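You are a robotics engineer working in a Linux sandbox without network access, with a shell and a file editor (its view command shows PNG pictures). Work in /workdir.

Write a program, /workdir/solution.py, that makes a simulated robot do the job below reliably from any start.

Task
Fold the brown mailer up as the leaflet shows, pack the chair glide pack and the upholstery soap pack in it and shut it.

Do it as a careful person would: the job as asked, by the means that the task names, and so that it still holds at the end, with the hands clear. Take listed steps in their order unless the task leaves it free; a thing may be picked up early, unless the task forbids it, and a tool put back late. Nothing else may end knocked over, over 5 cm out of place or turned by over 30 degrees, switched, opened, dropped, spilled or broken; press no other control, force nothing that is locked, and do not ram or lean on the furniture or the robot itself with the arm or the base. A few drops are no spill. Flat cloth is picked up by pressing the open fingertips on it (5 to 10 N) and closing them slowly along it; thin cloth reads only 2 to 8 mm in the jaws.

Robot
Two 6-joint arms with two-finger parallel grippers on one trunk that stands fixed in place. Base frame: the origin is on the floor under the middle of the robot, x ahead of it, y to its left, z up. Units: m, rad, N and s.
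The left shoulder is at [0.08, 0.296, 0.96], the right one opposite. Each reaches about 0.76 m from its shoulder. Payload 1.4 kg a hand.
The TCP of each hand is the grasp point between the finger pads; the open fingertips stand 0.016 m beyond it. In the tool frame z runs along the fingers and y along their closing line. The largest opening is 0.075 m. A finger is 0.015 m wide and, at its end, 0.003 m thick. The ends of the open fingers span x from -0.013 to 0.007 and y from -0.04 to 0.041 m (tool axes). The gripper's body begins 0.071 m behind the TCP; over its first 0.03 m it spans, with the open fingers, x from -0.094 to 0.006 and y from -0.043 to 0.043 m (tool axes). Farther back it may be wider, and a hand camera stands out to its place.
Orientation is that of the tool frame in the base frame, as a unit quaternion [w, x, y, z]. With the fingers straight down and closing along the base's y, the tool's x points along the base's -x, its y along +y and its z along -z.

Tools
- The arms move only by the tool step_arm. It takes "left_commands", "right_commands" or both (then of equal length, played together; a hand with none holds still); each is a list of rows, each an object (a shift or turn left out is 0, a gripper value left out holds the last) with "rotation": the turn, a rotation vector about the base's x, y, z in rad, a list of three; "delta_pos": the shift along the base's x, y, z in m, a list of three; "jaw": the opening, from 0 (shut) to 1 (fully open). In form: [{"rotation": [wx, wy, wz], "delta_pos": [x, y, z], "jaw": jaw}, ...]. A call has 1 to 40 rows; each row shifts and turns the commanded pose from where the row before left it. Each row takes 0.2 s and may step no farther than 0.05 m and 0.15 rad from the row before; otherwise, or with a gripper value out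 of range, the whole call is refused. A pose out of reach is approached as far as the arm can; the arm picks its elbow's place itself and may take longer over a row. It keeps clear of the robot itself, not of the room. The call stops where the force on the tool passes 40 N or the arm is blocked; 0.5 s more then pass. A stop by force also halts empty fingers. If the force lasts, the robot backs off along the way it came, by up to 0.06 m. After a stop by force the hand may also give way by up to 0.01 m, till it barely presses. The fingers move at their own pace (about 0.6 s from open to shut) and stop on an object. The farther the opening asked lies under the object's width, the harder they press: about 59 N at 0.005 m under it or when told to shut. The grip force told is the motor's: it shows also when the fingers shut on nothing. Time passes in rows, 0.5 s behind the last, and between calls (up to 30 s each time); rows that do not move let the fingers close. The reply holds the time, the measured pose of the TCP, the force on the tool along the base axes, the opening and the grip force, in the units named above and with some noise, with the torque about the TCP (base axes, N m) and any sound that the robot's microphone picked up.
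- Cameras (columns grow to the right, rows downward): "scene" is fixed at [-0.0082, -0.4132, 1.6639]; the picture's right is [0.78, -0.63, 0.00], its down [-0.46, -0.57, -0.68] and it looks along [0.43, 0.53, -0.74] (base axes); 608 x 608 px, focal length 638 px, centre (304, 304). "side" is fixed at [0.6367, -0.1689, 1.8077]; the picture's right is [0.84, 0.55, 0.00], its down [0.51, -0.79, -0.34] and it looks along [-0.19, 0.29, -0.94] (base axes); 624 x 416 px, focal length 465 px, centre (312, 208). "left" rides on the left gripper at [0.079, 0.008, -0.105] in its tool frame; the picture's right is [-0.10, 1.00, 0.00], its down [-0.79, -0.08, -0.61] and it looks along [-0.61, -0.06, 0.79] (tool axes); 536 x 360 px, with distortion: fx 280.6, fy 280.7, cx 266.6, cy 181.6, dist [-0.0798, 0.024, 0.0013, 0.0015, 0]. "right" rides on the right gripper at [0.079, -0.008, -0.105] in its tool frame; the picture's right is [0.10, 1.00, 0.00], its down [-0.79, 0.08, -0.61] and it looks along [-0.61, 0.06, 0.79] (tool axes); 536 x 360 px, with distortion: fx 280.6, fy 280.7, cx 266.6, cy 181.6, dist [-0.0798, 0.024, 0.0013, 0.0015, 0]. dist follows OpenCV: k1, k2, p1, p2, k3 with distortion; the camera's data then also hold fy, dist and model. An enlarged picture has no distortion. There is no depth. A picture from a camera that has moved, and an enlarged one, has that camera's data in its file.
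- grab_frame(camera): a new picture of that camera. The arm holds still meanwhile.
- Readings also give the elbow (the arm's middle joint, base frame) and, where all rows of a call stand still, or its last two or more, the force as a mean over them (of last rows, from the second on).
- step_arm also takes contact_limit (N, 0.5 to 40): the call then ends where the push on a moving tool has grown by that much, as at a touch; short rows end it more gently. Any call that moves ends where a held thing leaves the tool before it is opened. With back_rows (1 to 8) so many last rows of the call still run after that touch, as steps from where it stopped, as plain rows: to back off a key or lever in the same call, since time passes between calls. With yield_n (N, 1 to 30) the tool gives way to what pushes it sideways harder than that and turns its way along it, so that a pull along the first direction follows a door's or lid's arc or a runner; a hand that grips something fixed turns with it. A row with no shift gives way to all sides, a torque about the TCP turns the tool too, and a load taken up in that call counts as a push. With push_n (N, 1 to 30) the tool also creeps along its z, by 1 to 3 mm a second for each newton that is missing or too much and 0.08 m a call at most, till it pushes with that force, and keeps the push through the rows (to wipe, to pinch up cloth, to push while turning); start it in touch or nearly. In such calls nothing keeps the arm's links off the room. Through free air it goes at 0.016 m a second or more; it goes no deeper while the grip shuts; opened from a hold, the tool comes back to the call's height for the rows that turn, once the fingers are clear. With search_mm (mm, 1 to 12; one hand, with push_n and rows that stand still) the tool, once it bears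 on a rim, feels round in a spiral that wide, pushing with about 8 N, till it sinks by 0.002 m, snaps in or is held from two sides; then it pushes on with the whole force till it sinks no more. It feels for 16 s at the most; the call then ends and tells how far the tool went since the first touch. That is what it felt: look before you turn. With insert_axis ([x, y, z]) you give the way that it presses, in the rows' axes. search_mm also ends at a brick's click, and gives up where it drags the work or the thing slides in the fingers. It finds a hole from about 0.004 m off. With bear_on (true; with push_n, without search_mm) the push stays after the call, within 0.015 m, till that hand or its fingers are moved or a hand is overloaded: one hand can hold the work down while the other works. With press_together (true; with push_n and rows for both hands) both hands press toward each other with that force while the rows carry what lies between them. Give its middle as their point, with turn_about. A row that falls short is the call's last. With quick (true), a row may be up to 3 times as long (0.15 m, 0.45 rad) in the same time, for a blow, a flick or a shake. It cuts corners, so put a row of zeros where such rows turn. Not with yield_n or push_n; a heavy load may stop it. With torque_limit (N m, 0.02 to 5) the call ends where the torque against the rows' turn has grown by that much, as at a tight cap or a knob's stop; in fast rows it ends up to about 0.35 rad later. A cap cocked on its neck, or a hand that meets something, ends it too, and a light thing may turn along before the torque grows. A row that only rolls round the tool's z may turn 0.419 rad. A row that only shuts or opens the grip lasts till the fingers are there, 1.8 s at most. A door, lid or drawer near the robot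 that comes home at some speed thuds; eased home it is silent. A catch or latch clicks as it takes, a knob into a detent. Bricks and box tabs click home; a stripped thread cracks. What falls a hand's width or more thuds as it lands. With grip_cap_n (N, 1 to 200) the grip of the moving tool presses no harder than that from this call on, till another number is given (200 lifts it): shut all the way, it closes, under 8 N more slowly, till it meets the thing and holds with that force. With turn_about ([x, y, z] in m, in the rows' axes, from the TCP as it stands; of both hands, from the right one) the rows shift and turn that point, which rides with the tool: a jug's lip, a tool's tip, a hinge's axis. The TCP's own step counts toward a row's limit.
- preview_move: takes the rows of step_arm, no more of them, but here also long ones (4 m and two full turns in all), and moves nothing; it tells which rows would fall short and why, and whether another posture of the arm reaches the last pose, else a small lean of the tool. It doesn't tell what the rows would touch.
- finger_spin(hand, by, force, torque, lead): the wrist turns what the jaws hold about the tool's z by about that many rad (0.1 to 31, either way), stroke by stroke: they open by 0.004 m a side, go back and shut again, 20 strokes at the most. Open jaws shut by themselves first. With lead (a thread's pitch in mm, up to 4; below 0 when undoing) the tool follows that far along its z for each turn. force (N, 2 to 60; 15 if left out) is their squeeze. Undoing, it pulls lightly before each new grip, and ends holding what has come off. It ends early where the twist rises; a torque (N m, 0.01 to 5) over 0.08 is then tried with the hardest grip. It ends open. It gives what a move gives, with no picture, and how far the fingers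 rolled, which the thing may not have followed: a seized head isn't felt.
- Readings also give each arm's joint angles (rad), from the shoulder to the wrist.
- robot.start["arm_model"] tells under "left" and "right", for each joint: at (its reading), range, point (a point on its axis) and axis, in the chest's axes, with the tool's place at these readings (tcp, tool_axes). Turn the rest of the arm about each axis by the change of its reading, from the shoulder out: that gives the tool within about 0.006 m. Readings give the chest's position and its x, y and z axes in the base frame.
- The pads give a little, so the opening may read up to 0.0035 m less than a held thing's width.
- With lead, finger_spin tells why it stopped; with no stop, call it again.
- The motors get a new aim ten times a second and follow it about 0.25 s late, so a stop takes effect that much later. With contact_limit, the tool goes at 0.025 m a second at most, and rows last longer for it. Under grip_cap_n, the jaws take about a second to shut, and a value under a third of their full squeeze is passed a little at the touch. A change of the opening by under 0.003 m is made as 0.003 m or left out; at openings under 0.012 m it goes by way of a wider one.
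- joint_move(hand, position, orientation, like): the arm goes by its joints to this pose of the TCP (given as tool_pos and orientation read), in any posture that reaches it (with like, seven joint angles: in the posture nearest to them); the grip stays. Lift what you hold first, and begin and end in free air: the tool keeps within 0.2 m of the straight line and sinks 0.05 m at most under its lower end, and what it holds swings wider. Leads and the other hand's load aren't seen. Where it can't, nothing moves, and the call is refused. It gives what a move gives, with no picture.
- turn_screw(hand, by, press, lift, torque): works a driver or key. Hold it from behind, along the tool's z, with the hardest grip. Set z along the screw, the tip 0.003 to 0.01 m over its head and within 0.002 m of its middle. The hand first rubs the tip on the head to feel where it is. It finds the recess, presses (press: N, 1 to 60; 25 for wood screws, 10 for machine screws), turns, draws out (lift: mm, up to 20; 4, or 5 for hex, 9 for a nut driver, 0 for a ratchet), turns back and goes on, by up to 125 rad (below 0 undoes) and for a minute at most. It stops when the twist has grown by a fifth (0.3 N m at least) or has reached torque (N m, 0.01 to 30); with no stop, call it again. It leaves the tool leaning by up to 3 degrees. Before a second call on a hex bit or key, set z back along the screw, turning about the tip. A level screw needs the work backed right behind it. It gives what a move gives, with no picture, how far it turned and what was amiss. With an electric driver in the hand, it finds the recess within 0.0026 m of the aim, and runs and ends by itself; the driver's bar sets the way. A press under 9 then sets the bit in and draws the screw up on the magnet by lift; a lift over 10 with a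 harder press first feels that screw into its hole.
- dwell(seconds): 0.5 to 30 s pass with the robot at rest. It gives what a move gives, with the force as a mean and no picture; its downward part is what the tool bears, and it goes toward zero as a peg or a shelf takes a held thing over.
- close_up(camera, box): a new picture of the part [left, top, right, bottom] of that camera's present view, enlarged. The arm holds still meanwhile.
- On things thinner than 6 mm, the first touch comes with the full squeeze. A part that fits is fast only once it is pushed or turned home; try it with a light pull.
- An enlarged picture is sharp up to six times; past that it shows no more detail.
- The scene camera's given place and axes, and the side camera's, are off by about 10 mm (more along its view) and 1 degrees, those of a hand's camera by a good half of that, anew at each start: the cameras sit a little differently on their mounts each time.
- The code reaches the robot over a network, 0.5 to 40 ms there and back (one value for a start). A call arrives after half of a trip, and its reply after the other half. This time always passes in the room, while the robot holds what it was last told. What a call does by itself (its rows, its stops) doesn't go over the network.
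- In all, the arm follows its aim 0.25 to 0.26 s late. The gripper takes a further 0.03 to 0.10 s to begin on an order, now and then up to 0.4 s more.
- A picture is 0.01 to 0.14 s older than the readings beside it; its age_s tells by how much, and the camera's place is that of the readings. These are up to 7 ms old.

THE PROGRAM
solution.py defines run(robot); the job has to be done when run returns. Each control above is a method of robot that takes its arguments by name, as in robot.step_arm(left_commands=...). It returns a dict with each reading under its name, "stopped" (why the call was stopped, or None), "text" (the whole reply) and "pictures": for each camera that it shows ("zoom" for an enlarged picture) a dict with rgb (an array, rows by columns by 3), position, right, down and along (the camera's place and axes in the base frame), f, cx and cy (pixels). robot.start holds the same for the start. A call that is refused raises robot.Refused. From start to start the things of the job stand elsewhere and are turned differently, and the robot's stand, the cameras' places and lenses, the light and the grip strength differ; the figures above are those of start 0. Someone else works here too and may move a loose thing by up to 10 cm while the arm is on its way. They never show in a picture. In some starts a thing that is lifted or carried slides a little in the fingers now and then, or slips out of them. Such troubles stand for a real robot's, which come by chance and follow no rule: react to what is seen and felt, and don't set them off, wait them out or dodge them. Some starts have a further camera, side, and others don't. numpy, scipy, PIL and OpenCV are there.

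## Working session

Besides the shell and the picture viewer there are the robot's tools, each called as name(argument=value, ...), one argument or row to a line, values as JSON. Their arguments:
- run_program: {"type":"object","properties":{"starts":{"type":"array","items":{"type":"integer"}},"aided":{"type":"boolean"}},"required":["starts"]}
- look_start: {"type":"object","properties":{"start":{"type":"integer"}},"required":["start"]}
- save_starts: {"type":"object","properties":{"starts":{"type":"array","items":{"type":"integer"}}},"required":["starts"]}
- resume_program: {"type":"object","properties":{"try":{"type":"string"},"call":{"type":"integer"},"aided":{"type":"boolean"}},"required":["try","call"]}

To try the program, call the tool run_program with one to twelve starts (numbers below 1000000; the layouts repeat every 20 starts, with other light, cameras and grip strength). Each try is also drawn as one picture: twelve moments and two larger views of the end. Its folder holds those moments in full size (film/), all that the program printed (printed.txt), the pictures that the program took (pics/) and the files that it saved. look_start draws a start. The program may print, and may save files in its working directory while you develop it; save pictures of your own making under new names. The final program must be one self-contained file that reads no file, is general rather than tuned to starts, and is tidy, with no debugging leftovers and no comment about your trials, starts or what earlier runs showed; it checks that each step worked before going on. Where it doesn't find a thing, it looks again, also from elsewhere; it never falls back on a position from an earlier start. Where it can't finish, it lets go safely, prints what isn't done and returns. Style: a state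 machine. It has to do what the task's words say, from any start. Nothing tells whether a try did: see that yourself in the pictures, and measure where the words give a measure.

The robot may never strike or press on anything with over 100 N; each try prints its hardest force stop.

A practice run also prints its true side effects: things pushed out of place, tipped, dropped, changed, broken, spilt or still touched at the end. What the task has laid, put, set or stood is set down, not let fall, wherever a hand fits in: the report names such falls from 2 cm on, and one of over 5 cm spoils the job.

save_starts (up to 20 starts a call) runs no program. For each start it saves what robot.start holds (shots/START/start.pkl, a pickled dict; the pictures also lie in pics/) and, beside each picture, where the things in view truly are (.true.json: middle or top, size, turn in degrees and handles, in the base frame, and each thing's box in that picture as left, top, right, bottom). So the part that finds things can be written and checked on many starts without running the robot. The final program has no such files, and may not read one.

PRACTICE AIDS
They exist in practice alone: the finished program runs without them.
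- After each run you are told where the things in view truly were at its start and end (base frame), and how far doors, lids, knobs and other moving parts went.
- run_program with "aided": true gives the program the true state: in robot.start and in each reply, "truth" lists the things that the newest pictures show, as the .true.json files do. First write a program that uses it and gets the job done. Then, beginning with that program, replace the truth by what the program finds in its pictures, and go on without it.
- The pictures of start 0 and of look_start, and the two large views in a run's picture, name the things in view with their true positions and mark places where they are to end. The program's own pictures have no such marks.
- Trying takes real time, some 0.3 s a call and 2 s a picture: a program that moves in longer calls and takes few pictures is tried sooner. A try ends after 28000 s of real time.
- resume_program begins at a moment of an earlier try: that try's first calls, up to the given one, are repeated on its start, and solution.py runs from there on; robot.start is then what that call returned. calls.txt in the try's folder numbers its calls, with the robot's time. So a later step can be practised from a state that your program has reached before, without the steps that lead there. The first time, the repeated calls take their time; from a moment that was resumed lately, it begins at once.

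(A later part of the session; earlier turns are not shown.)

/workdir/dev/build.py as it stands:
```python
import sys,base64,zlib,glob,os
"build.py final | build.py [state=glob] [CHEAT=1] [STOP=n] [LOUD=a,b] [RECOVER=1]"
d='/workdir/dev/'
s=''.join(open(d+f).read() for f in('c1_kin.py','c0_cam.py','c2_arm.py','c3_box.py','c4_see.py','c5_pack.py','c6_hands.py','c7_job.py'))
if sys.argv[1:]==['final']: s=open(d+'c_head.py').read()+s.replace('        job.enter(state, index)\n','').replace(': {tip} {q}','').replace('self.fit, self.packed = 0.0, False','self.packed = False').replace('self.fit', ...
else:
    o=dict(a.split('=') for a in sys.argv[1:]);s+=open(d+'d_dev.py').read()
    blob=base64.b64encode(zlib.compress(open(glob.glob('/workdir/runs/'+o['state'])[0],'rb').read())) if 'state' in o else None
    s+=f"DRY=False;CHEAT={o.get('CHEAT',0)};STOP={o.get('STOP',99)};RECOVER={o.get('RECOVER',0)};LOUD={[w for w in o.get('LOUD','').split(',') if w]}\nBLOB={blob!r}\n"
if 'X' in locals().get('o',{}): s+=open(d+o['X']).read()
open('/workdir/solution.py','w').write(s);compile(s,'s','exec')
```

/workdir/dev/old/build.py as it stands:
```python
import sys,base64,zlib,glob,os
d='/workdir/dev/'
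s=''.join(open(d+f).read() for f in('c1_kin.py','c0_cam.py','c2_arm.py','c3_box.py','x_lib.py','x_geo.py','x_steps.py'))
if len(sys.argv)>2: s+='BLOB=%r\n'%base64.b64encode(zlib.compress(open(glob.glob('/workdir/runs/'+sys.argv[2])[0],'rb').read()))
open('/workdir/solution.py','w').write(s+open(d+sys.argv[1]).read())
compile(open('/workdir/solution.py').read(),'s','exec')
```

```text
truly, at the start (base frame, m): brown mailer middle [0.311, 0.258, 0.741], turned -100.0 degrees; chair glide pack middle [0.517, -0.069, 0.749], turned 130.0 degrees; brown mailer inside top [0.315, 0.258, 0.743], turned -100.0 degrees; upholstery soap pack middle [0.504, -0.188, 0.749], turned 93.0 degrees; brown mailer front wall middle [0.224, 0.273, 0.741], turned to 0.0 degrees (shut 90.0, open 0.0); brown mailer back wall middle [0.398, 0.244, 0.741], turned to -0.0 degrees (shut 90.0, open 0.0); brown mailer left outer wall middle [0.332, 0.382, 0.741], turned to -0.0 degrees (shut 90.0, open 0.0); brown mailer left front ear middle [0.245, 0.386, 0.741], turned to -0.0 degrees (shut 90.0, open 0.0); brown mailer right outer wall middle [0.29, 0.135, 0.741], turned to -0.0 degrees (shut 90.0, open 0.0); brown mailer right front ear middle [0.206, 0.16, 0.741], turned to -0.0 degrees (shut 90.0, open 0.0); brown mailer left back ear middle [0.415, 0.357, 0.741], turned to 0.0 degrees (shut 90.0, open 0.0); brown mailer left wall top middle [0.337, 0.416, 0.741], turned to 0.0 degrees (shut 90.0, open 0.0); brown mailer right back ear middle [0.377, 0.131, 0.741], turned to 0.0 degrees (shut 90.0, open 0.0); brown mailer right wall top middle [0.284, 0.101, 0.741], turned to 0.0 degrees (shut 90.0, open 0.0); brown mailer left inner wall middle [0.343, 0.45, 0.741], turned to 0.0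 degrees (shut 90.0, open 0.0); brown mailer lid middle [0.483, 0.229, 0.741], turned to -0.0 degrees (shut 90.0, open 0.0)
truly, at the end (base frame, m): brown mailer middle [0.429, 0.173, 0.741], turned -89.0 degrees; chair glide pack middle [0.431, 0.218, 0.752], turned 4.0 degrees; brown mailer inside top [0.433, 0.173, 0.743], turned -89.0 degrees; upholstery soap pack middle [0.431, 0.149, 0.752], turned 2.0 degrees; brown mailer left wall top middle [0.428, 0.263, 0.805], turned to 86.0 degrees (shut 90.0, open 0.0); brown mailer right wall top middle [0.431, 0.083, 0.805], turned to 83.7 degrees (shut 90.0, open 0.0); brown mailer left outer wall middle [0.428, 0.267, 0.773], turned to 89.6 degrees (shut 90.0, open 0.0); brown mailer right outer wall middle [0.431, 0.08, 0.773], turned to 89.6 degrees (shut 90.0, open 0.0); brown mailer left front ear middle [0.396, 0.263, 0.772], turned to 89.5 degrees (shut 90.0, open 0.0); brown mailer left lid wing middle [0.429, 0.256, 0.779], turned to 88.6 degrees (shut 90.0, open 0.0); brown mailer right front ear middle [0.399, 0.083, 0.772], turned to 89.9 degrees (shut 90.0, open 0.0); brown mailer left inner wall middle [0.428, 0.26, 0.774], turned to 93.8 degrees (shut 90.0, open 0.0); brown mailer right lid wing middle [0.432, 0.091, 0.779], turned to 89.1 degrees (shut 90.0, open 0.0); brown mailer right inner wall middle [0.431, 0.087, 0.774], turned to 95.6 degrees (shut 90.0, open 0.0); brown mailer left back ear middle [0.459, 0.264, 0.771], turned to 89.5 degrees (shut 90.0, open 0.0); brown mailer right back ear middle [0.462, 0.084, 0.771], turned to 90.0 degrees (shut 90.0, open 0.0)
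truly, parts that move: brown mailer front wall turns from 90 (shut) to 0 (open) degrees: 0 at the start, 0 to 91 on the way, 89.3 at the end; brown mailer back wall turns from 90 (shut) to 0 (open) degrees: -0 at the start, -0.6 to 139.7 on the way, 91.1 at the end; brown mailer left outer wall turns from 90 (shut) to 0 (open) degrees: -0 at the start, -0 to 89.9 on the way, 89.6 at the end; brown mailer left front ear turns from 90 (shut) to 0 (open) degrees: -0 at the start, -0 to 169.7 on the way, 89.5 at the end; brown mailer right outer wall turns from 90 (shut) to 0 (open) degrees: -0 at the start, -0 to 90.5 on the way, 89.6 at the end; brown mailer right front ear turns from 90 (shut) to 0 (open) degrees: -0 at the start, -0 to 160 on the way, 89.9 at the end; brown mailer left back ear turns from 90 (shut) to 0 (open) degrees: 0 at the start, -7.2 to 157.7 on the way, 89.5 at the end; brown mailer left wall top turns from 90 (shut) to 0 (open) degrees: 0 at the start, -0.8 to 157 on the way, 86 at the end
The mailer is folded, packed and shut.

start 107: the program ran to its end; ended at 1134 s after 354 calls; force stops 0; side effects: none; picture: runs/121_start107/film.png
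truly, at the start (base frame, m): brown mailer middle [0.466, 0.191, 0.741], turned -80.0 degrees; chair glide pack middle [0.639, -0.245, 0.749], turned 55.0 degrees; brown mailer inside top [0.47, 0.191, 0.743], turned -80.0 degrees; upholstery soap pack middle [0.63, -0.115, 0.749], turned 68.0 degrees; green cloth middle [0.403, 0.527, 0.763], its own corners [[0.314, 0.554, 0.742], [0.399, 0.488, 0.741], [0.333, 0.481, 0.747], [0.495, 0.652, 0.745]], 22% lying open; brown mailer left inner wall middle [0.433, 0.382, 0.741], turned to 0.0 degrees (shut 90.0, open 0.0); sticky roll middle [0.55, 0.555, 0.79], turned -90.0 degrees; teal lint roller middle [0.55, 0.455, 0.832], turned -90.0 degrees; brown mailer left wall top middle [0.439, 0.348, 0.741], turned to 0.0 degrees (shut 90.0, open 0.0); brown mailer left front ear middle [0.361, 0.289, 0.741], turned to -0.0 degrees (shut 90.0, open 0.0); brown mailer left outer wall middle [0.445, 0.314, 0.741], turned to -0.0 degrees (shut 90.0, open 0.0); clear cover middle [0.635, 0.525, 0.8], turned -90.0 degrees; white tray middle [0.435, -0.235, 0.752], turned -90.0 degrees; brown mailer left back ear middle [0.532, 0.318, 0.741], turned to 0.0 degrees (shut 90.0, open 0.0); click-on cap middle [0.64, 0.435, 0.746], turned -90.0 degrees; brown mailer front wall middle [0.379, 0.176, 0.741], turned to 0.0 degrees (shut 90.0, open 0.0)
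truly, at the end (base frame, m): brown mailer middle [0.438, 0.067, 0.741], turned -89.0 degrees; chair glide pack middle [0.438, 0.109, 0.752], turned 3.0 degrees; brown mailer inside top [0.442, 0.067, 0.743], turned -89.0 degrees; upholstery soap pack middle [0.439, 0.04, 0.752], turned 2.0 degrees; brown mailer left wall top middle [0.437, 0.158, 0.805], turned to 84.4 degrees (shut 90.0, open 0.0); brown mailer right wall top middle [0.44, -0.023, 0.805], turned to 87.2 degrees (shut 90.0, open 0.0); brown mailer left outer wall middle [0.437, 0.161, 0.773], turned to 89.6 degrees (shut 90.0, open 0.0); brown mailer left front ear middle [0.405, 0.157, 0.772], turned to 89.5 degrees (shut 90.0, open 0.0); brown mailer right outer wall middle [0.44, -0.026, 0.773], turned to 89.6 degrees (shut 90.0, open 0.0); brown mailer left lid wing middle [0.438, 0.15, 0.779], turned to 89.1 degrees (shut 90.0, open 0.0); brown mailer left inner wall middle [0.437, 0.154, 0.774], turned to 94.9 degrees (shut 90.0, open 0.0); brown mailer right front ear middle [0.408, -0.023, 0.772], turned to 89.9 degrees (shut 90.0, open 0.0); brown mailer right inner wall middle [0.44, -0.019, 0.774], turned to 93.0 degrees (shut 90.0, open 0.0); brown mailer right lid wing middle [0.441, -0.013, 0.779], turned to 93.8 degrees (shut 90.0, open 0.0); brown mailer left back ear middle [0.468, 0.158, 0.771], turned to 89.5 degrees (shut 90.0, open 0.0); brown mailer right back ear middle [0.471, -0.022, 0.771], turned to 90.0 degrees (shut 90.0, open 0.0)
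truly, parts that move: brown mailer left inner wall turns from 90 (shut) to 0 (open) degrees: 0 at the start, 0 to 109.6 on the way, 94.9 at the end; brown mailer left wall top turns from 90 (shut) to 0 (open) degrees: 0 at the start, -0.2 to 157 on the way, 84.4 at the end; brown mailer left front ear turns from 90 (shut) to 0 (open) degrees: -0 at the start, -0 to 160.6 on the way, 89.5 at the end; brown mailer left outer wall turns from 90 (shut) to 0 (open) degrees: -0 at the start, -1.2 to 89.9 on the way, 89.6 at the end; brown mailer left back ear turns from 90 (shut) to 0 (open) degrees: 0 at the start, -8.7 to 157.8 on the way, 89.5 at the end; brown mailer front wall turns from 90 (shut) to 0 (open) degrees: 0 at the start, 0 to 90.5 on the way, 89.4 at the end; brown mailer back wall turns from 90 (shut) to 0 (open) degrees: -0 at the start, -0.7 to 140.3 on the way, 91 at the end; brown mailer right back ear turns from 90 (shut) to 0 (open) degrees: 0 at the start, -8.7 to 165.8 on the way, 90 at the end
The mailer is folded, packed and shut.

start 108: the program ran to its end; ended at 1119 s after 350 calls; force stops 0; side effects: none; picture: runs/121_start108/film.png
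truly, at the start (base frame, m): brown mailer middle [0.298, 0.15, 0.741], turned -83.0 degrees; chair glide pack middle [0.54, -0.163, 0.749], turned 112.0 degrees; brown mailer inside top [0.302, 0.15, 0.743], turned -83.0 degrees; upholstery soap pack middle [0.444, -0.12, 0.749], turned 74.0 degrees; brown mailer left back ear middle [0.37, 0.274, 0.741], turned to 0.0 degrees (shut 90.0, open 0.0); brown mailer left outer wall middle [0.283, 0.274, 0.741], turned to -0.0 degrees (shut 90.0, open 0.0); brown mailer back wall middle [0.385, 0.16, 0.741], turned to -0.0 degrees (shut 90.0, open 0.0); brown mailer left wall top middle [0.279, 0.308, 0.741], turned to 0.0 degrees (shut 90.0, open 0.0); brown mailer left inner wall middle [0.275, 0.342, 0.741], turned to 0.0 degrees (shut 90.0, open 0.0); brown mailer left lid wing middle [0.459, 0.275, 0.741], turned to 0.0 degrees (shut 90.0, open 0.0); brown mailer left front ear middle [0.198, 0.254, 0.741], turned to -0.0 degrees (shut 90.0, open 0.0); brown mailer lid middle [0.471, 0.17, 0.741], turned to -0.0 degrees (shut 90.0, open 0.0); brown mailer front wall middle [0.211, 0.139, 0.741], turned to 0.0 degrees (shut 90.0, open 0.0); brown mailer right back ear middle [0.397, 0.046, 0.741], turned to 0.0 degrees (shut 90.0, open 0.0); teal lint roller middle [0.4, 0.455, 0.832], turned -90.0 degrees; brown mailer right outer wall middle [0.312, 0.025, 0.741], turned to -0.0 degrees (shut 90.0, open 0.0)
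truly, at the end (base frame, m): brown mailer middle [0.423, 0.068, 0.741], turned -92.0 degrees; chair glide pack middle [0.426, 0.107, 0.752], turned 1.0 degrees; brown mailer inside top [0.427, 0.068, 0.743], turned -92.0 degrees; upholstery soap pack middle [0.423, 0.043, 0.752], turned -1.0 degrees; brown mailer right wall top middle [0.42, -0.022, 0.804], turned to 94.3 degrees (shut 90.0, open 0.0); brown mailer left wall top middle [0.426, 0.158, 0.805], turned to 85.1 degrees (shut 90.0, open 0.0); brown mailer right outer wall middle [0.42, -0.026, 0.773], turned to 89.6 degrees (shut 90.0, open 0.0); brown mailer left outer wall middle [0.426, 0.161, 0.773], turned to 89.6 degrees (shut 90.0, open 0.0); brown mailer right front ear middle [0.389, -0.021, 0.772], turned to 89.9 degrees (shut 90.0, open 0.0); brown mailer left front ear middle [0.395, 0.159, 0.772], turned to 89.5 degrees (shut 90.0, open 0.0); brown mailer right inner wall middle [0.421, -0.019, 0.773], turned to 85.9 degrees (shut 90.0, open 0.0); brown mailer right lid wing middle [0.422, -0.012, 0.779], turned to 94.8 degrees (shut 90.0, open 0.0); brown mailer left lid wing middle [0.427, 0.15, 0.779], turned to 89.1 degrees (shut 90.0, open 0.0); brown mailer left inner wall middle [0.426, 0.154, 0.774], turned to 94.2 degrees (shut 90.0, open 0.0); brown mailer right back ear middle [0.451, -0.023, 0.771], turned to 90.0 degrees (shut 90.0, open 0.0); brown mailer left back ear middle [0.457, 0.157, 0.771], turned to 89.5 degrees (shut 90.0, open 0.0)
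truly, parts that move: brown mailer left back ear turns from 90 (shut) to 0 (open) degrees: 0 at the start, -6.7 to 156.9 on the way, 89.5 at the end; brown mailer left outer wall turns from 90 (shut) to 0 (open) degrees: -0 at the start, -0.2 to 90 on the way, 89.6 at the end; brown mailer back wall turns from 90 (shut) to 0 (open) degrees: -0 at the start, -0.5 to 139.3 on the way, 91 at the end; brown mailer left wall top turns from 90 (shut) to 0 (open) degrees: 0 at the start, 0 to 157 on the way, 85.1 at the end; brown mailer left inner wall turns from 90 (shut) to 0 (open) degrees: 0 at the start, -1.3 to 111.6 on the way, 94.2 at the end; brown mailer left lid wing turns from 90 (shut) to 0 (open) degrees: 0 at the start, 0 to 151.4 on the way, 89.1 at the end; brown mailer left front ear turns from 90 (shut) to 0 (open) degrees: -0 at the start, -0 to 164.8 on the way, 89.5 at the end; brown mailer lid turns from 90 (shut) to 0 (open) degrees: -0 at the start, -14.7 to 91.4 on the way, 91.4 at the end
The mailer is folded, packed and shut.

start 109: the program ran to its end; ended at 920 s after 301 calls; force stops 0; side effects: none; picture: runs/121_start109/film.png
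truly, at the start (base frame, m): brown mailer middle [0.471, 0.198, 0.742], turned -90.0 degrees; chair glide pack middle [0.703, -0.254, 0.749], turned -159.0 degrees; brown mailer inside top [0.475, 0.198, 0.743], turned -90.0 degrees; upholstery soap pack middle [0.686, -0.116, 0.749], turned -6.0 degrees; green cloth middle [0.403, 0.527, 0.763], its own corners [[0.314, 0.554, 0.742], [0.399, 0.488, 0.741], [0.333, 0.481, 0.747], [0.495, 0.652, 0.745]], 22% lying open; sticky roll middle [0.55, 0.555, 0.79], turned -90.0 degrees; teal lint roller middle [0.55, 0.455, 0.832], turned -90.0 degrees; brown mailer left inner wall middle [0.472, 0.392, 0.741], turned to 0.0 degrees (shut 90.0, open 0.0); brown mailer left front ear middle [0.385, 0.313, 0.742], turned to -0.0 degrees (shut 90.0, open 0.0); brown mailer left wall top middle [0.471, 0.357, 0.742], turned to 0.0 degrees (shut 90.0, open 0.0); brown mailer left outer wall middle [0.471, 0.323, 0.742], turned to -0.0 degrees (shut 90.0, open 0.0); clear cover middle [0.635, 0.525, 0.8], turned -90.0 degrees; white tray middle [0.435, -0.235, 0.752], turned -90.0 degrees; brown mailer left back ear middle [0.558, 0.312, 0.742], turned to 0.0 degrees (shut 90.0, open 0.0); click-on cap middle [0.64, 0.435, 0.746], turned -90.0 degrees; brown mailer front wall middle [0.383, 0.198, 0.742], turned to 0.0 degrees (shut 90.0, open 0.0)
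truly, at the end (base frame, m): brown mailer middle [0.44, 0.064, 0.741], turned -90.0 degrees; chair glide pack middle [0.775, -0.178, 0.749], turned -148.0 degrees; brown mailer inside top [0.444, 0.064, 0.743], turned -90.0 degrees; upholstery soap pack middle [0.697, -0.113, 0.749], turned -6.0 degrees; brown mailer left lid wing middle [0.498, 0.169, 0.86], turned to 0.0 degrees (shut 90.0, open 0.0); brown mailer right lid wing middle [0.498, -0.042, 0.86], turned to -0.1 degrees (shut 90.0, open 0.0); brown mailer left wall top middle [0.441, 0.154, 0.805], turned to 81.6 degrees (shut 90.0, open 0.0); brown mailer right wall top middle [0.44, -0.027, 0.805], turned to 82.9 degrees (shut 90.0, open 0.0); brown mailer left outer wall middle [0.441, 0.157, 0.773], turned to 89.6 degrees (shut 90.0, open 0.0); brown mailer left front ear middle [0.409, 0.154, 0.771], turned to 89.5 degrees (shut 90.0, open 0.0); brown mailer left inner wall middle [0.441, 0.15, 0.775], turned to 97.7 degrees (shut 90.0, open 0.0); brown mailer right outer wall middle [0.44, -0.03, 0.773], turned to 89.6 degrees (shut 90.0, open 0.0); brown mailer right front ear middle [0.409, -0.027, 0.771], turned to 89.5 degrees (shut 90.0, open 0.0); brown mailer left back ear middle [0.472, 0.154, 0.772], turned to 89.5 degrees (shut 90.0, open 0.0); brown mailer right inner wall middle [0.44, -0.023, 0.774], turned to 96.4 degrees (shut 90.0, open 0.0); white tray middle [0.435, -0.235, 0.752], turned -90.0 degrees
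truly, parts that move: brown mailer left inner wall turns from 90 (shut) to 0 (open) degrees: 0 at the start, -1.2 to 103.1 on the way, 97.7 at the end; brown mailer left front ear turns from 90 (shut) to 0 (open) degrees: -0 at the start, -0 to 165.8 on the way, 89.5 at the end; brown mailer left wall top turns from 90 (shut) to 0 (open) degrees: 0 at the start, 0 to 157 on the way, 81.6 at the end; brown mailer left outer wall turns from 90 (shut) to 0 (open) degrees: -0 at the start, -0.2 to 89.7 on the way, 89.6 at the end; brown mailer left back ear turns from 90 (shut) to 0 (open) degrees: 0 at the start, -7.9 to 153.7 on the way, 89.5 at the end; brown mailer front wall turns from 90 (shut) to 0 (open) degrees: 0 at the start, 0 to 90.6 on the way, 90.6 at the end; brown mailer right inner wall turns from 90 (shut) to 0 (open) degrees: 0 at the start, 0 to 109.6 on the way, 96.4 at the end; brown mailer back wall turns from 90 (shut) to 0 (open) degrees: 0 at the start, -0.7 to 140 on the way, 89.6 at the end
pack the chair glide pack: a place is out of the right hand's reach
pack the chair glide pack: a place is out of the right hand's reach
pack the chair glide pack: a place is out of the right hand's reach
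pack the chair glide pack: a place is out of the right hand's reach
pack the chair glide pack: a place is out of the right hand's reach
Not done: pack the chair glide pack; pack the upholstery soap pack; fold the left wing; fold the tuck flap; fold the right wing; shut the lid; press the lid home

start 110: the program ran to its end; ended at 1153 s after 360 calls; force stops 0; side effects: none; picture: runs/121_start110/film.png
truly, at the start (base frame, m): brown mailer middle [0.357, 0.26, 0.741], turned -91.0 degrees; chair glide pack middle [0.608, -0.143, 0.749], turned 125.0 degrees; brown mailer inside top [0.361, 0.26, 0.743], turned -91.0 degrees; upholstery soap pack middle [0.599, -0.032, 0.749], turned 128.0 degrees; brown mailer front wall middle [0.269, 0.261, 0.741], turned to 0.0 degrees (shut 90.0, open 0.0); brown mailer left front ear middle [0.271, 0.376, 0.741], turned to -0.0 degrees (shut 90.0, open 0.0); brown mailer right front ear middle [0.269, 0.146, 0.741], turned to -0.0 degrees (shut 90.0, open 0.0); brown mailer left outer wall middle [0.358, 0.385, 0.741], turned to -0.0 degrees (shut 90.0, open 0.0); brown mailer right outer wall middle [0.355, 0.135, 0.741], turned to -0.0 degrees (shut 90.0, open 0.0); brown mailer back wall middle [0.445, 0.259, 0.741], turned to -0.0 degrees (shut 90.0, open 0.0); brown mailer left wall top middle [0.358, 0.42, 0.741], turned to 0.0 degrees (shut 90.0, open 0.0); brown mailer right wall top middle [0.355, 0.1, 0.741], turned to 0.0 degrees (shut 90.0, open 0.0); brown mailer left back ear middle [0.444, 0.374, 0.741], turned to 0.0 degrees (shut 90.0, open 0.0); brown mailer right back ear middle [0.442, 0.144, 0.741], turned to 0.0 degrees (shut 90.0, open 0.0); brown mailer left inner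 wall middle [0.359, 0.454, 0.741], turned to 0.0 degrees (shut 90.0, open 0.0); brown mailer right inner wall middle [0.355, 0.066, 0.741], turned to 0.0 degrees (shut 90.0, open 0.0)
truly, at the end (base frame, m): brown mailer middle [0.424, 0.221, 0.741], turned -88.0 degrees; chair glide pack middle [0.426, 0.262, 0.752], turned -180.0 degrees; brown mailer inside top [0.428, 0.221, 0.743], turned -88.0 degrees; upholstery soap pack middle [0.431, 0.196, 0.752], turned -177.0 degrees; brown mailer left wall top middle [0.422, 0.311, 0.805], turned to 84.8 degrees (shut 90.0, open 0.0); brown mailer right wall top middle [0.427, 0.131, 0.804], turned to 93.7 degrees (shut 90.0, open 0.0); brown mailer left outer wall middle [0.422, 0.314, 0.773], turned to 89.6 degrees (shut 90.0, open 0.0); brown mailer right outer wall middle [0.427, 0.127, 0.773], turned to 89.6 degrees (shut 90.0, open 0.0); brown mailer right front ear middle [0.395, 0.13, 0.772], turned to 89.9 degrees (shut 90.0, open 0.0); brown mailer left front ear middle [0.39, 0.31, 0.772], turned to 89.5 degrees (shut 90.0, open 0.0); brown mailer left lid wing middle [0.423, 0.303, 0.779], turned to 89.2 degrees (shut 90.0, open 0.0); brown mailer right lid wing middle [0.428, 0.138, 0.779], turned to 88.7 degrees (shut 90.0, open 0.0); brown mailer left inner wall middle [0.422, 0.307, 0.774], turned to 94.5 degrees (shut 90.0, open 0.0); brown mailer right inner wall middle [0.427, 0.134, 0.773], turned to 86.5 degrees (shut 90.0, open 0.0); brown mailer left back ear middle [0.452, 0.312, 0.771], turned to 89.5 degrees (shut 90.0, open 0.0); brown mailer right back ear middle [0.458, 0.132, 0.771], turned to 90.0 degrees (shut 90.0, open 0.0)
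truly, parts that move: brown mailer front wall turns from 90 (shut) to 0 (open) degrees: 0 at the start, 0 to 90.6 on the way, 89.3 at the end; brown mailer left front ear turns from 90 (shut) to 0 (open) degrees: -0 at the start, -0 to 169.3 on the way, 89.5 at the end; brown mailer right front ear turns from 90 (shut) to 0 (open) degrees: -0 at the start, -0 to 158.5 on the way, 89.9 at the end; brown mailer left outer wall turns from 90 (shut) to 0 (open) degrees: -0 at the start, -3.2 to 89.9 on the way, 89.6 at the end; brown mailer right outer wall turns from 90 (shut) to 0 (open) degrees: -0 at the start, -0 to 90.5 on the way, 89.6 at the end; brown mailer back wall turns from 90 (shut) to 0 (open) degrees: -0 at the start, -0.7 to 140.8 on the way, 91.1 at the end; brown mailer left wall top turns from 90 (shut) to 0 (open) degrees: 0 at the start, 0 to 156.9 on the way, 84.8 at the end; brown mailer right wall top turns from 90 (shut) to 0 (open) degrees: 0 at the start, 0 to 157.2 on the way, 93.7 at the end
The mailer is folded, packed and shut.

start 111: the program ran to its end; ended at 420 s after 137 calls; force stops 0; side effects: none; picture: runs/121_start111/film.png
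truly, at the start (base frame, m): brown mailer middle [0.389, 0.153, 0.741], turned -112.0 degrees; chair glide pack middle [0.614, -0.171, 0.749], turned -14.0 degrees; brown mailer inside top [0.392, 0.152, 0.743], turned -112.0 degrees; upholstery soap pack middle [0.597, -0.261, 0.749], turned -176.0 degrees; brown mailer front wall middle [0.307, 0.186, 0.741], turned to 0.0 degrees (shut 90.0, open 0.0); brown mailer right front ear middle [0.265, 0.079, 0.741], turned to -0.0 degrees (shut 90.0, open 0.0); brown mailer right outer wall middle [0.342, 0.037, 0.741], turned to -0.0 degrees (shut 90.0, open 0.0); brown mailer right wall top middle [0.329, 0.005, 0.741], turned to 0.0 degrees (shut 90.0, open 0.0); brown mailer left front ear middle [0.351, 0.292, 0.741], turned to -0.0 degrees (shut 90.0, open 0.0); brown mailer back wall middle [0.47, 0.121, 0.741], turned to -0.0 degrees (shut 90.0, open 0.0); brown mailer right inner wall middle [0.317, -0.027, 0.741], turned to 0.0 degrees (shut 90.0, open 0.0); brown mailer right back ear middle [0.426, 0.015, 0.741], turned to 0.0 degrees (shut 90.0, open 0.0); brown mailer left outer wall middle [0.435, 0.27, 0.741], turned to -0.0 degrees (shut 90.0, open 0.0); brown mailer left wall top middle [0.448, 0.302, 0.741], turned to 0.0 degrees (shut 90.0, open 0.0); brown mailer left back ear middle [0.512, 0.228, 0.741], turned to 0.0 degrees (shut 90.0, open 0.0); brown mailer left inner wall middle [0.46, 0.334, 0.741], turned to 0.0 degrees (shut 90.0, open 0.0)
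truly, at the end (base frame, m): brown mailer middle [0.402, 0.137, 0.741], turned -94.0 degrees; chair glide pack middle [0.614, -0.171, 0.749], turned -14.0 degrees; brown mailer inside top [0.406, 0.136, 0.743], turned -94.0 degrees; upholstery soap pack middle [0.597, -0.261, 0.749], turned -176.0 degrees; brown mailer right outer wall middle [0.394, 0.012, 0.742], turned to 0.1 degrees (shut 90.0, open 0.0); brown mailer right inner wall middle [0.391, -0.045, 0.77], turned to 0.8 degrees (shut 90.0, open 0.0); brown mailer right wall top middle [0.392, -0.022, 0.744], turned to 47.6 degrees (shut 90.0, open 0.0); brown mailer right back ear middle [0.481, 0.016, 0.742], turned to 0.0 degrees (shut 90.0, open 0.0); brown mailer left inner wall middle [0.415, 0.33, 0.742], turned to -0.6 degrees (shut 90.0, open 0.0); brown mailer right front ear middle [0.308, 0.027, 0.742], turned to 0.0 degrees (shut 90.0, open 0.0); brown mailer left wall top middle [0.413, 0.296, 0.742], turned to -0.6 degrees (shut 90.0, open 0.0); brown mailer back wall middle [0.49, 0.131, 0.741], turned to -0.0 degrees (shut 90.0, open 0.0); brown mailer front wall middle [0.315, 0.142, 0.742], turned to 0.2 degrees (shut 90.0, open 0.0); brown mailer left outer wall middle [0.41, 0.261, 0.742], turned to 0.6 degrees (shut 90.0, open 0.0); brown mailer left front ear middle [0.323, 0.257, 0.742], turned to 0.0 degrees (shut 90.0, open 0.0); brown mailer left back ear middle [0.496, 0.246, 0.742], turned to 0.1 degrees (shut 90.0, open 0.0)
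truly, parts that move: brown mailer front wall turns from 90 (shut) to 0 (open) degrees: 0 at the start, 0 to 0.2 on the way, 0.2 at the end; brown mailer right front ear turns from 90 (shut) to 0 (open) degrees: -0 at the start, -0 to -0 on the way, 0 at the end; brown mailer right outer wall turns from 90 (shut) to 0 (open) degrees: -0 at the start, -0 to 8.7 on the way, 0.1 at the end; brown mailer right wall top turns from 90 (shut) to 0 (open) degrees: 0 at the start, 0 to 50.3 on the way, 47.6 at the end; brown mailer left front ear turns from 90 (shut) to 0 (open) degrees: -0 at the start, -0 to -0 on the way, 0 at the end; brown mailer back wall turns from 90 (shut) to 0 (open) degrees: -0 at the start, -0 to -0 on the way, -0 at the end; brown mailer right inner wall turns from 90 (shut) to 0 (open) degrees: 0 at the start, -0.4 to 14.6 on the way, 0.8 at the end; brown mailer right back ear turns from 90 (shut) to 0 (open) degrees: 0 at the start, 0 to 0.1 on the way, 0 at the end
Not done: crease the left flap; raise the left flap; fold the front and back walls; fold the left back ear; fold the left front ear; fold the left flap; stand the back wall up for the left wall; lock the left wall; fold the right back ear; fold the right front ear; fold the right flap; stand the back wall up for the right wall; lock the right wall; pack the chair glide pack; pack the upholstery soap pack; fold the left wing; fold the tuck flap; fold the right wing; shut the lid; press the lid home

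start 112: the program ran to its end; ended at 1107 s after 346 calls; force stops 0; side effects: none; picture: runs/121_start112/film.png
truly, at the start (base frame, m): brown mailer middle [0.314, 0.168, 0.741], turned -96.0 degrees; chair glide pack middle [0.506, -0.251, 0.749], turned -11.0 degrees; brown mailer inside top [0.318, 0.168, 0.743], turned -96.0 degrees; upholstery soap pack middle [0.527, -0.11, 0.749], turned 33.0 degrees; brown mailer front wall middle [0.227, 0.178, 0.741], turned to 0.0 degrees (shut 90.0, open 0.0); brown mailer back wall middle [0.402, 0.158, 0.741], turned to -0.0 degrees (shut 90.0, open 0.0); brown mailer right outer wall middle [0.3, 0.044, 0.741], turned to -0.0 degrees (shut 90.0, open 0.0); brown mailer right front ear middle [0.215, 0.064, 0.741], turned to -0.0 degrees (shut 90.0, open 0.0); brown mailer left outer wall middle [0.328, 0.292, 0.741], turned to -0.0 degrees (shut 90.0, open 0.0); brown mailer left front ear middle [0.241, 0.292, 0.741], turned to -0.0 degrees (shut 90.0, open 0.0); brown mailer right back ear middle [0.387, 0.044, 0.741], turned to 0.0 degrees (shut 90.0, open 0.0); brown mailer right wall top middle [0.296, 0.009, 0.741], turned to 0.0 degrees (shut 90.0, open 0.0); brown mailer left back ear middle [0.413, 0.273, 0.741], turned to 0.0 degrees (shut 90.0, open 0.0); brown mailer left wall top middle [0.332, 0.327, 0.741], turned to 0.0 degrees (shut 90.0, open 0.0); brown mailer right inner wall middle [0.292, -0.025, 0.741], turned to 0.0 degrees (shut 90.0, open 0.0); brown mailer lid middle [0.487, 0.149, 0.741], turned to -0.0 degrees (shut 90.0, open 0.0)
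truly, at the end (base frame, m): brown mailer middle [0.432, 0.125, 0.741], turned -88.0 degrees; chair glide pack middle [0.43, 0.164, 0.752], turned 4.0 degrees; brown mailer inside top [0.436, 0.126, 0.743], turned -88.0 degrees; upholstery soap pack middle [0.433, 0.098, 0.752], turned 3.0 degrees; brown mailer right wall top middle [0.436, 0.035, 0.804], turned to 92.8 degrees (shut 90.0, open 0.0); brown mailer left wall top middle [0.429, 0.216, 0.805], turned to 87.3 degrees (shut 90.0, open 0.0); brown mailer left outer wall middle [0.429, 0.219, 0.773], turned to 89.6 degrees (shut 90.0, open 0.0); brown mailer right outer wall middle [0.436, 0.032, 0.773], turned to 89.6 degrees (shut 90.0, open 0.0); brown mailer left front ear middle [0.397, 0.214, 0.772], turned to 89.5 degrees (shut 90.0, open 0.0); brown mailer right front ear middle [0.404, 0.034, 0.772], turned to 89.9 degrees (shut 90.0, open 0.0); brown mailer left lid wing middle [0.43, 0.208, 0.779], turned to 89.1 degrees (shut 90.0, open 0.0); brown mailer right lid wing middle [0.436, 0.043, 0.779], turned to 89.5 degrees (shut 90.0, open 0.0); brown mailer left inner wall middle [0.429, 0.212, 0.774], turned to 92.0 degrees (shut 90.0, open 0.0); brown mailer right inner wall middle [0.435, 0.039, 0.773], turned to 87.4 degrees (shut 90.0, open 0.0); brown mailer left back ear middle [0.46, 0.217, 0.771], turned to 89.5 degrees (shut 90.0, open 0.0); brown mailer right back ear middle [0.466, 0.037, 0.771], turned to 89.9 degrees (shut 90.0, open 0.0)
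truly, parts that move: brown mailer front wall turns from 90 (shut) to 0 (open) degrees: 0 at the start, 0 to 91.1 on the way, 89.3 at the end; brown mailer back wall turns from 90 (shut) to 0 (open) degrees: -0 at the start, -0.5 to 139.4 on the way, 91.1 at the end; brown mailer right outer wall turns from 90 (shut) to 0 (open) degrees: -0 at the start, -0 to 90.5 on the way, 89.6 at the end; brown mailer right front ear turns from 90 (shut) to 0 (open) degrees: -0 at the start, -0 to 159.8 on the way, 89.9 at the end; brown mailer left outer wall turns from 90 (shut) to 0 (open) degrees: -0 at the start, -0.3 to 89.7 on the way, 89.6 at the end; brown mailer left front ear turns from 90 (shut) to 0 (open) degrees: -0 at the start, -0 to 161.9 on the way, 89.5 at the end; brown mailer right back ear turns from 90 (shut) to 0 (open) degrees: 0 at the start, -6.7 to 157.7 on the way, 89.9 at the end; brown mailer right wall top turns from 90 (shut) to 0 (open) degrees: 0 at the start, 0 to 157.1 on the way, 92.8 at the end
The mailer is folded, packed and shut.
```

```bash
cd /workdir/runs; for s in 102 109 111; do ls 121_start$s/pics | wc -l; ls 121_start$s/pics | grep png | tail -12 | tr '\n' ' '; echo; done; cat /workdir/dev/mont.py; cat /workdir/dev/lk.py; cat /workdir/dev/lib.py
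```

```text
206
340_right.png 350_right.png 353_left.png 354_right.png 358_left.png 359_right.png 366_left.png 367_right.png 373_left.png 374_right.png 381_left.png 382_right.png 
194
315_left.png 316_right.png 318_right.png 325_left.png 326_right.png 328_left.png 329_right.png 331_right.png 337_left.png 338_right.png 340_left.png 341_right.png 
106
130_left.png 131_right.png 137_left.png 138_right.png 144_left.png 145_right.png 151_left.png 152_right.png 158_left.png 159_right.png 165_left.png 166_right.png 
import sys,cv2,numpy as np
def mont(files,out,cols,scale=1.0,label=True):
    ims=[]
    for f in files:
        im=cv2.imread(f) if isinstance(f,str) else f
        if im is None: continue
        im=cv2.resize(im,None,fx=scale,fy=scale,interpolation=cv2.INTER_AREA if scale<1 else cv2.INTER_CUBIC)
        if label and isinstance(f,str): cv2.putText(im,f[-28:],(3,14),0,0.45,(0,255,255),1)
        ims.append(im)
    h=max(i.shape[0] for i in ims);w=max(i.shape[1] for i in ims)
    rows=(len(ims)+cols-1)//cols
    M=np.zeros((rows*h,cols*w,3),np.uint8)
    for k,i in enumerate(ims): M[k//cols*h:k//cols*h+i.shape[0],k%cols*w:k%cols*w+i.shape[1]]=i
    cv2.imwrite(out,M)
if __name__=='__main__':
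    mont(sys.argv[4:],sys.argv[1],int(sys.argv[2]),float(sys.argv[3]))
from lib import *
"lk.py run n.. : draw looks: expected red, fitted green"
ims=[]
for a in sys.argv[2:]:
    d=load(glob.glob(f'/workdir/runs/{sys.argv[1]}*/{int(a):03d}.look')[0]);V=[View(*r) for r in d['raw']];exp=mk(Mailer,d['box'])
    t0=time.time();got=fit_mailer(exp,V,d['moved'],d['fixed']);t=time.time()-t0
    true=d['true'] and mk(Mailer,d['true']).bent({**(got or exp).angles,**d['A']})
    print(a,d['state'],d['moved'],'%.1fs'%t,got and (edge_support(got,V),true and true.local(got.centre)[:2]),'true supp',true and edge_support(true,V))
    print('   ',*[f'{n}:{exp.angles[n]:.0f}>{got.angles[n] if got else 0:.0f}'+(f"({d['A'][n]:.0f})" if n in d['A'] else '') for n in CREASES])
    ims+=[draw(v,r[0],[exp,got or true]) for v,r in zip(V,d['raw'])]
sheet(ims,2)
import sys,pickle,os,glob,json,zlib,time,numpy as np
from PIL import Image
exec(compile(''.join(open('/workdir/dev/'+f).read() for f in('c1_kin.py','c0_cam.py','c2_arm.py','c3_box.py','c4_see.py','c5_pack.py','c6_hands.py','c7_job.py')),'all','exec'))
np.set_printoptions(precision=3,suppress=True,linewidth=200)
def mk(c,v): o=c.__new__(c);o.__dict__.update(v);return o
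def load(f): return pickle.loads(zlib.decompress(open(f,'rb').read()))
def draw(view,raw,boxes,scale=1.5):
    im=np.clip(undistorted(raw)[0]*1.3,0,255).astype(np.uint8);im[view.free<.5]//=2
    im=cv2.resize(im,None,fx=scale,fy=scale,interpolation=cv2.INTER_CUBIC)
    for b,c in zip(boxes,((255,0,0),(0,255,0),(0,128,255))):
        if b is None: continue
        e=Edges(view,b);off,found=e.seek(np.full(len(e.pixels),3.0))
        for p,o,f,out in zip(e.pixels,off,found,e.outer): cv2.circle(im,tuple(int(x) for x in p*scale),1,c if f and abs(o)<2 or c==(255,0,0) else (255,255,0) if out else (255,0,255),-1)
    return im
def sheet(ims,cols,name='/workdir/v/a.png'):
    h=max(i.shape[0] for i in ims);w=max(i.shape[1] for i in ims);S=np.zeros((h*((len(ims)-1)//cols+1),w*cols,3),np.uint8)
    for k,i in enumerate(ims): S[k//cols*h:k//cols*h+i.shape[0],k%cols*w:k%cols*w+i.shape[1]]=i
    Image.fromarray(S).save(name)
def picview(d,arms=None):
    p=json.load(open(d+'.json'));p['rgb']=np.array(Image.open(d+'.png'))[...,:3];A,t=camera_pose(p);parts_=[]
    h=d.split('_')[-1]
    if h in('left','right'):
        arm=Arm(h,pickle.load(open('/workdir/shots/10/start.pkl','rb')));T=A@arm.mount[0].T;P=t-T@arm.mount[1]
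        parts_=[P+c@T.T for c in [part*(1,s,1) for part in FINGER for s in(1,-1)]+[PALM]]
    v=View(p,(A,t),parts_);v.pic=p;return v
```

View /workdir/runs/121_start102/film.png

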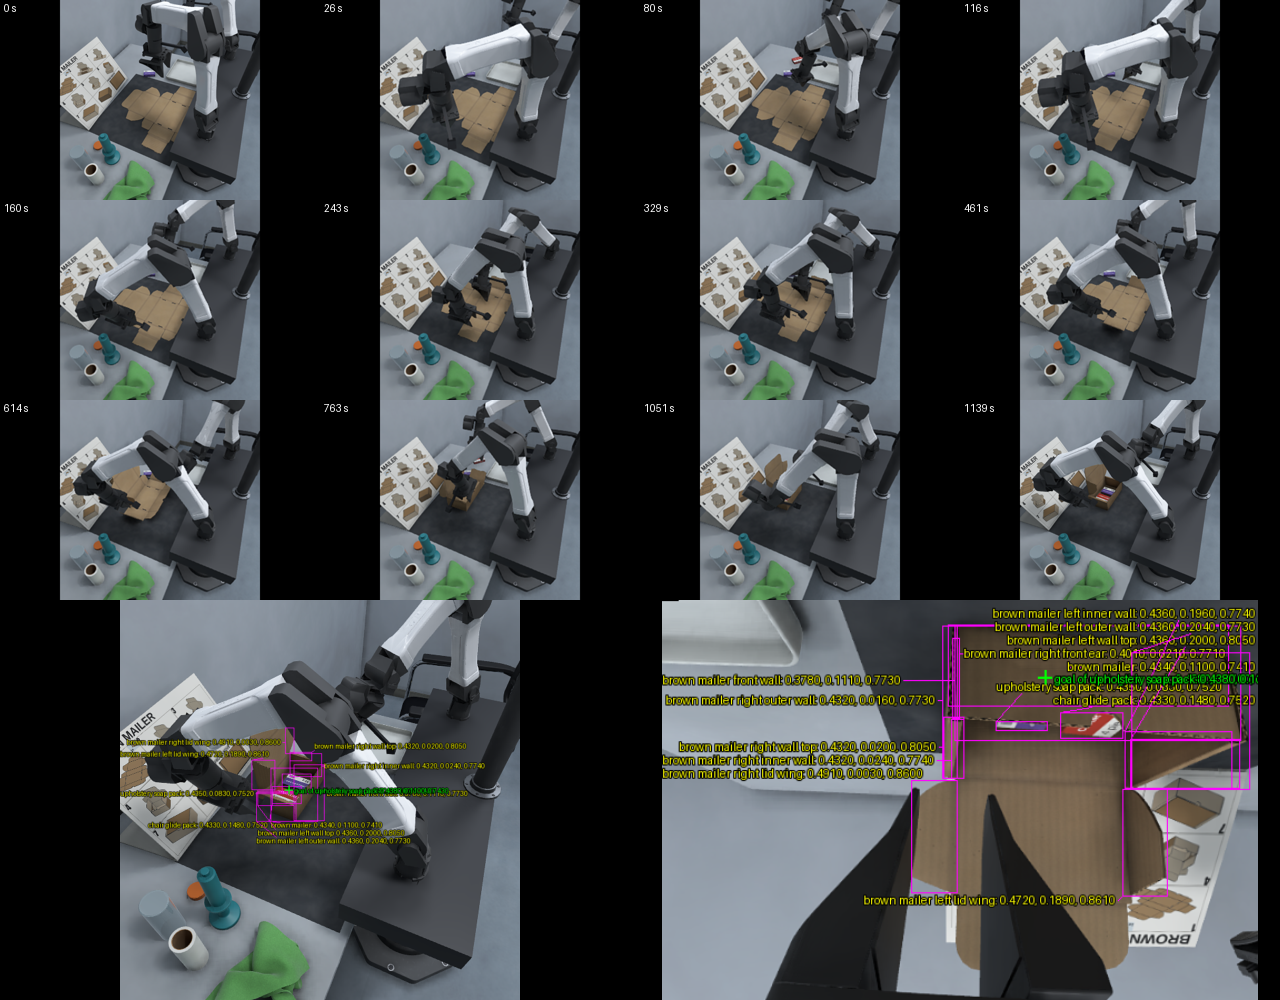

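View /workdir/runs/121_start109/film.png

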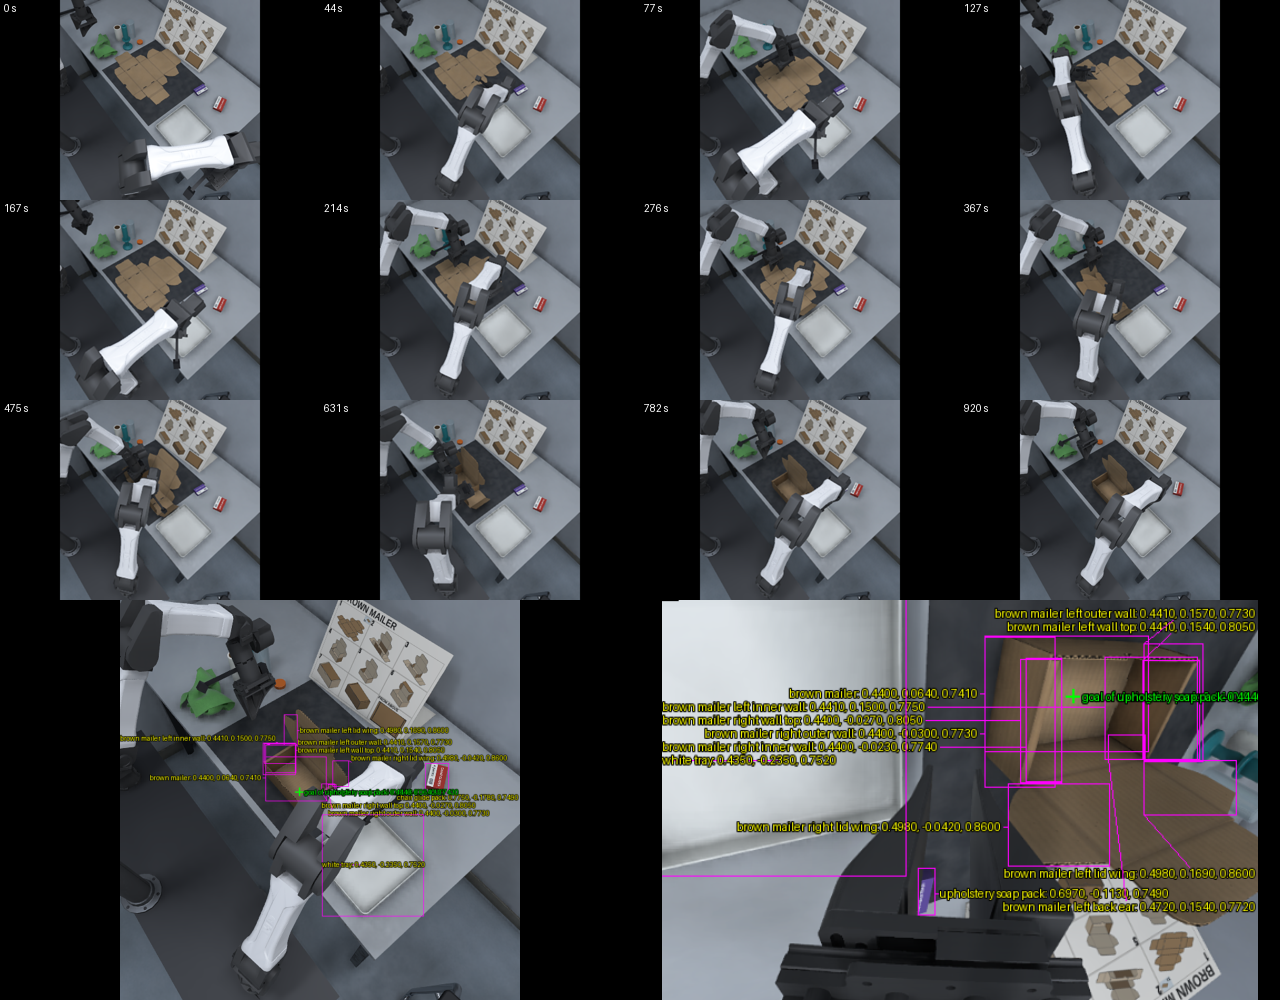

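```bash
cd /workdir/dev; python3 build.py RECOVER=1; tail -75 ../runs/121_start109/calls.txt | tr '\n' ';' | cut -c1-2500; cd ../runs/121_start109/pics; python3 /workdir/dev/mont.py /workdir/v/a.png 3 0.8 $(ls *_right.png | tail -18 | head -9)
```

```text
227 757.2 s grab_frame;228 760.3 s step_arm;229 760.3 s grab_frame;230 763.4 s step_arm;231 763.4 s grab_frame;232 765.0 s step_arm;233 766.6 s step_arm;234 767.7 s step_arm;235 770.5 s step_arm;236 774.8 s step_arm;237 774.9 s grab_frame;238 774.9 s grab_frame;239 781.6 s step_arm;240 781.6 s grab_frame;241 781.6 s grab_frame;242 788.7 s step_arm;243 788.7 s grab_frame;244 792.3 s step_arm;245 798.1 s step_arm;246 801.2 s step_arm;247 801.2 s grab_frame;248 802.8 s step_arm;249 804.4 s step_arm;250 805.5 s step_arm;251 806.8 s step_arm;252 810.8 s step_arm;253 810.8 s grab_frame;254 810.9 s grab_frame;255 818.1 s step_arm;256 818.1 s grab_frame;257 818.2 s grab_frame;258 826.1 s step_arm;259 826.1 s grab_frame;260 829.7 s step_arm;261 835.5 s step_arm;262 838.7 s step_arm;263 838.7 s grab_frame;264 840.2 s step_arm;265 841.7 s step_arm;266 842.8 s step_arm;267 844.1 s step_arm;268 848.1 s step_arm;269 848.1 s grab_frame;270 848.2 s grab_frame;271 855.2 s step_arm;272 855.2 s grab_frame;273 855.3 s grab_frame;274 862.3 s step_arm;275 862.3 s grab_frame;276 863.9 s step_arm;277 865.5 s step_arm;278 866.6 s step_arm;279 867.9 s step_arm;280 871.9 s step_arm;281 871.9 s grab_frame;282 872.0 s grab_frame;283 880.6 s step_arm;284 880.6 s grab_frame;285 880.7 s grab_frame;286 889.8 s step_arm;287 889.8 s grab_frame;288 891.4 s step_arm;289 893.0 s step_arm;290 894.1 s step_arm;291 895.4 s step_arm;292 899.4 s step_arm;293 899.4 s grab_frame;294 899.5 s grab_frame;295 907.5 s step_arm;296 907.5 s grab_frame;297 907.6 s grab_frame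;298 915.4 s step_arm;299 917.0 s step_arm;300 918.1 s step_arm;301 919.6 s step_arm;
```

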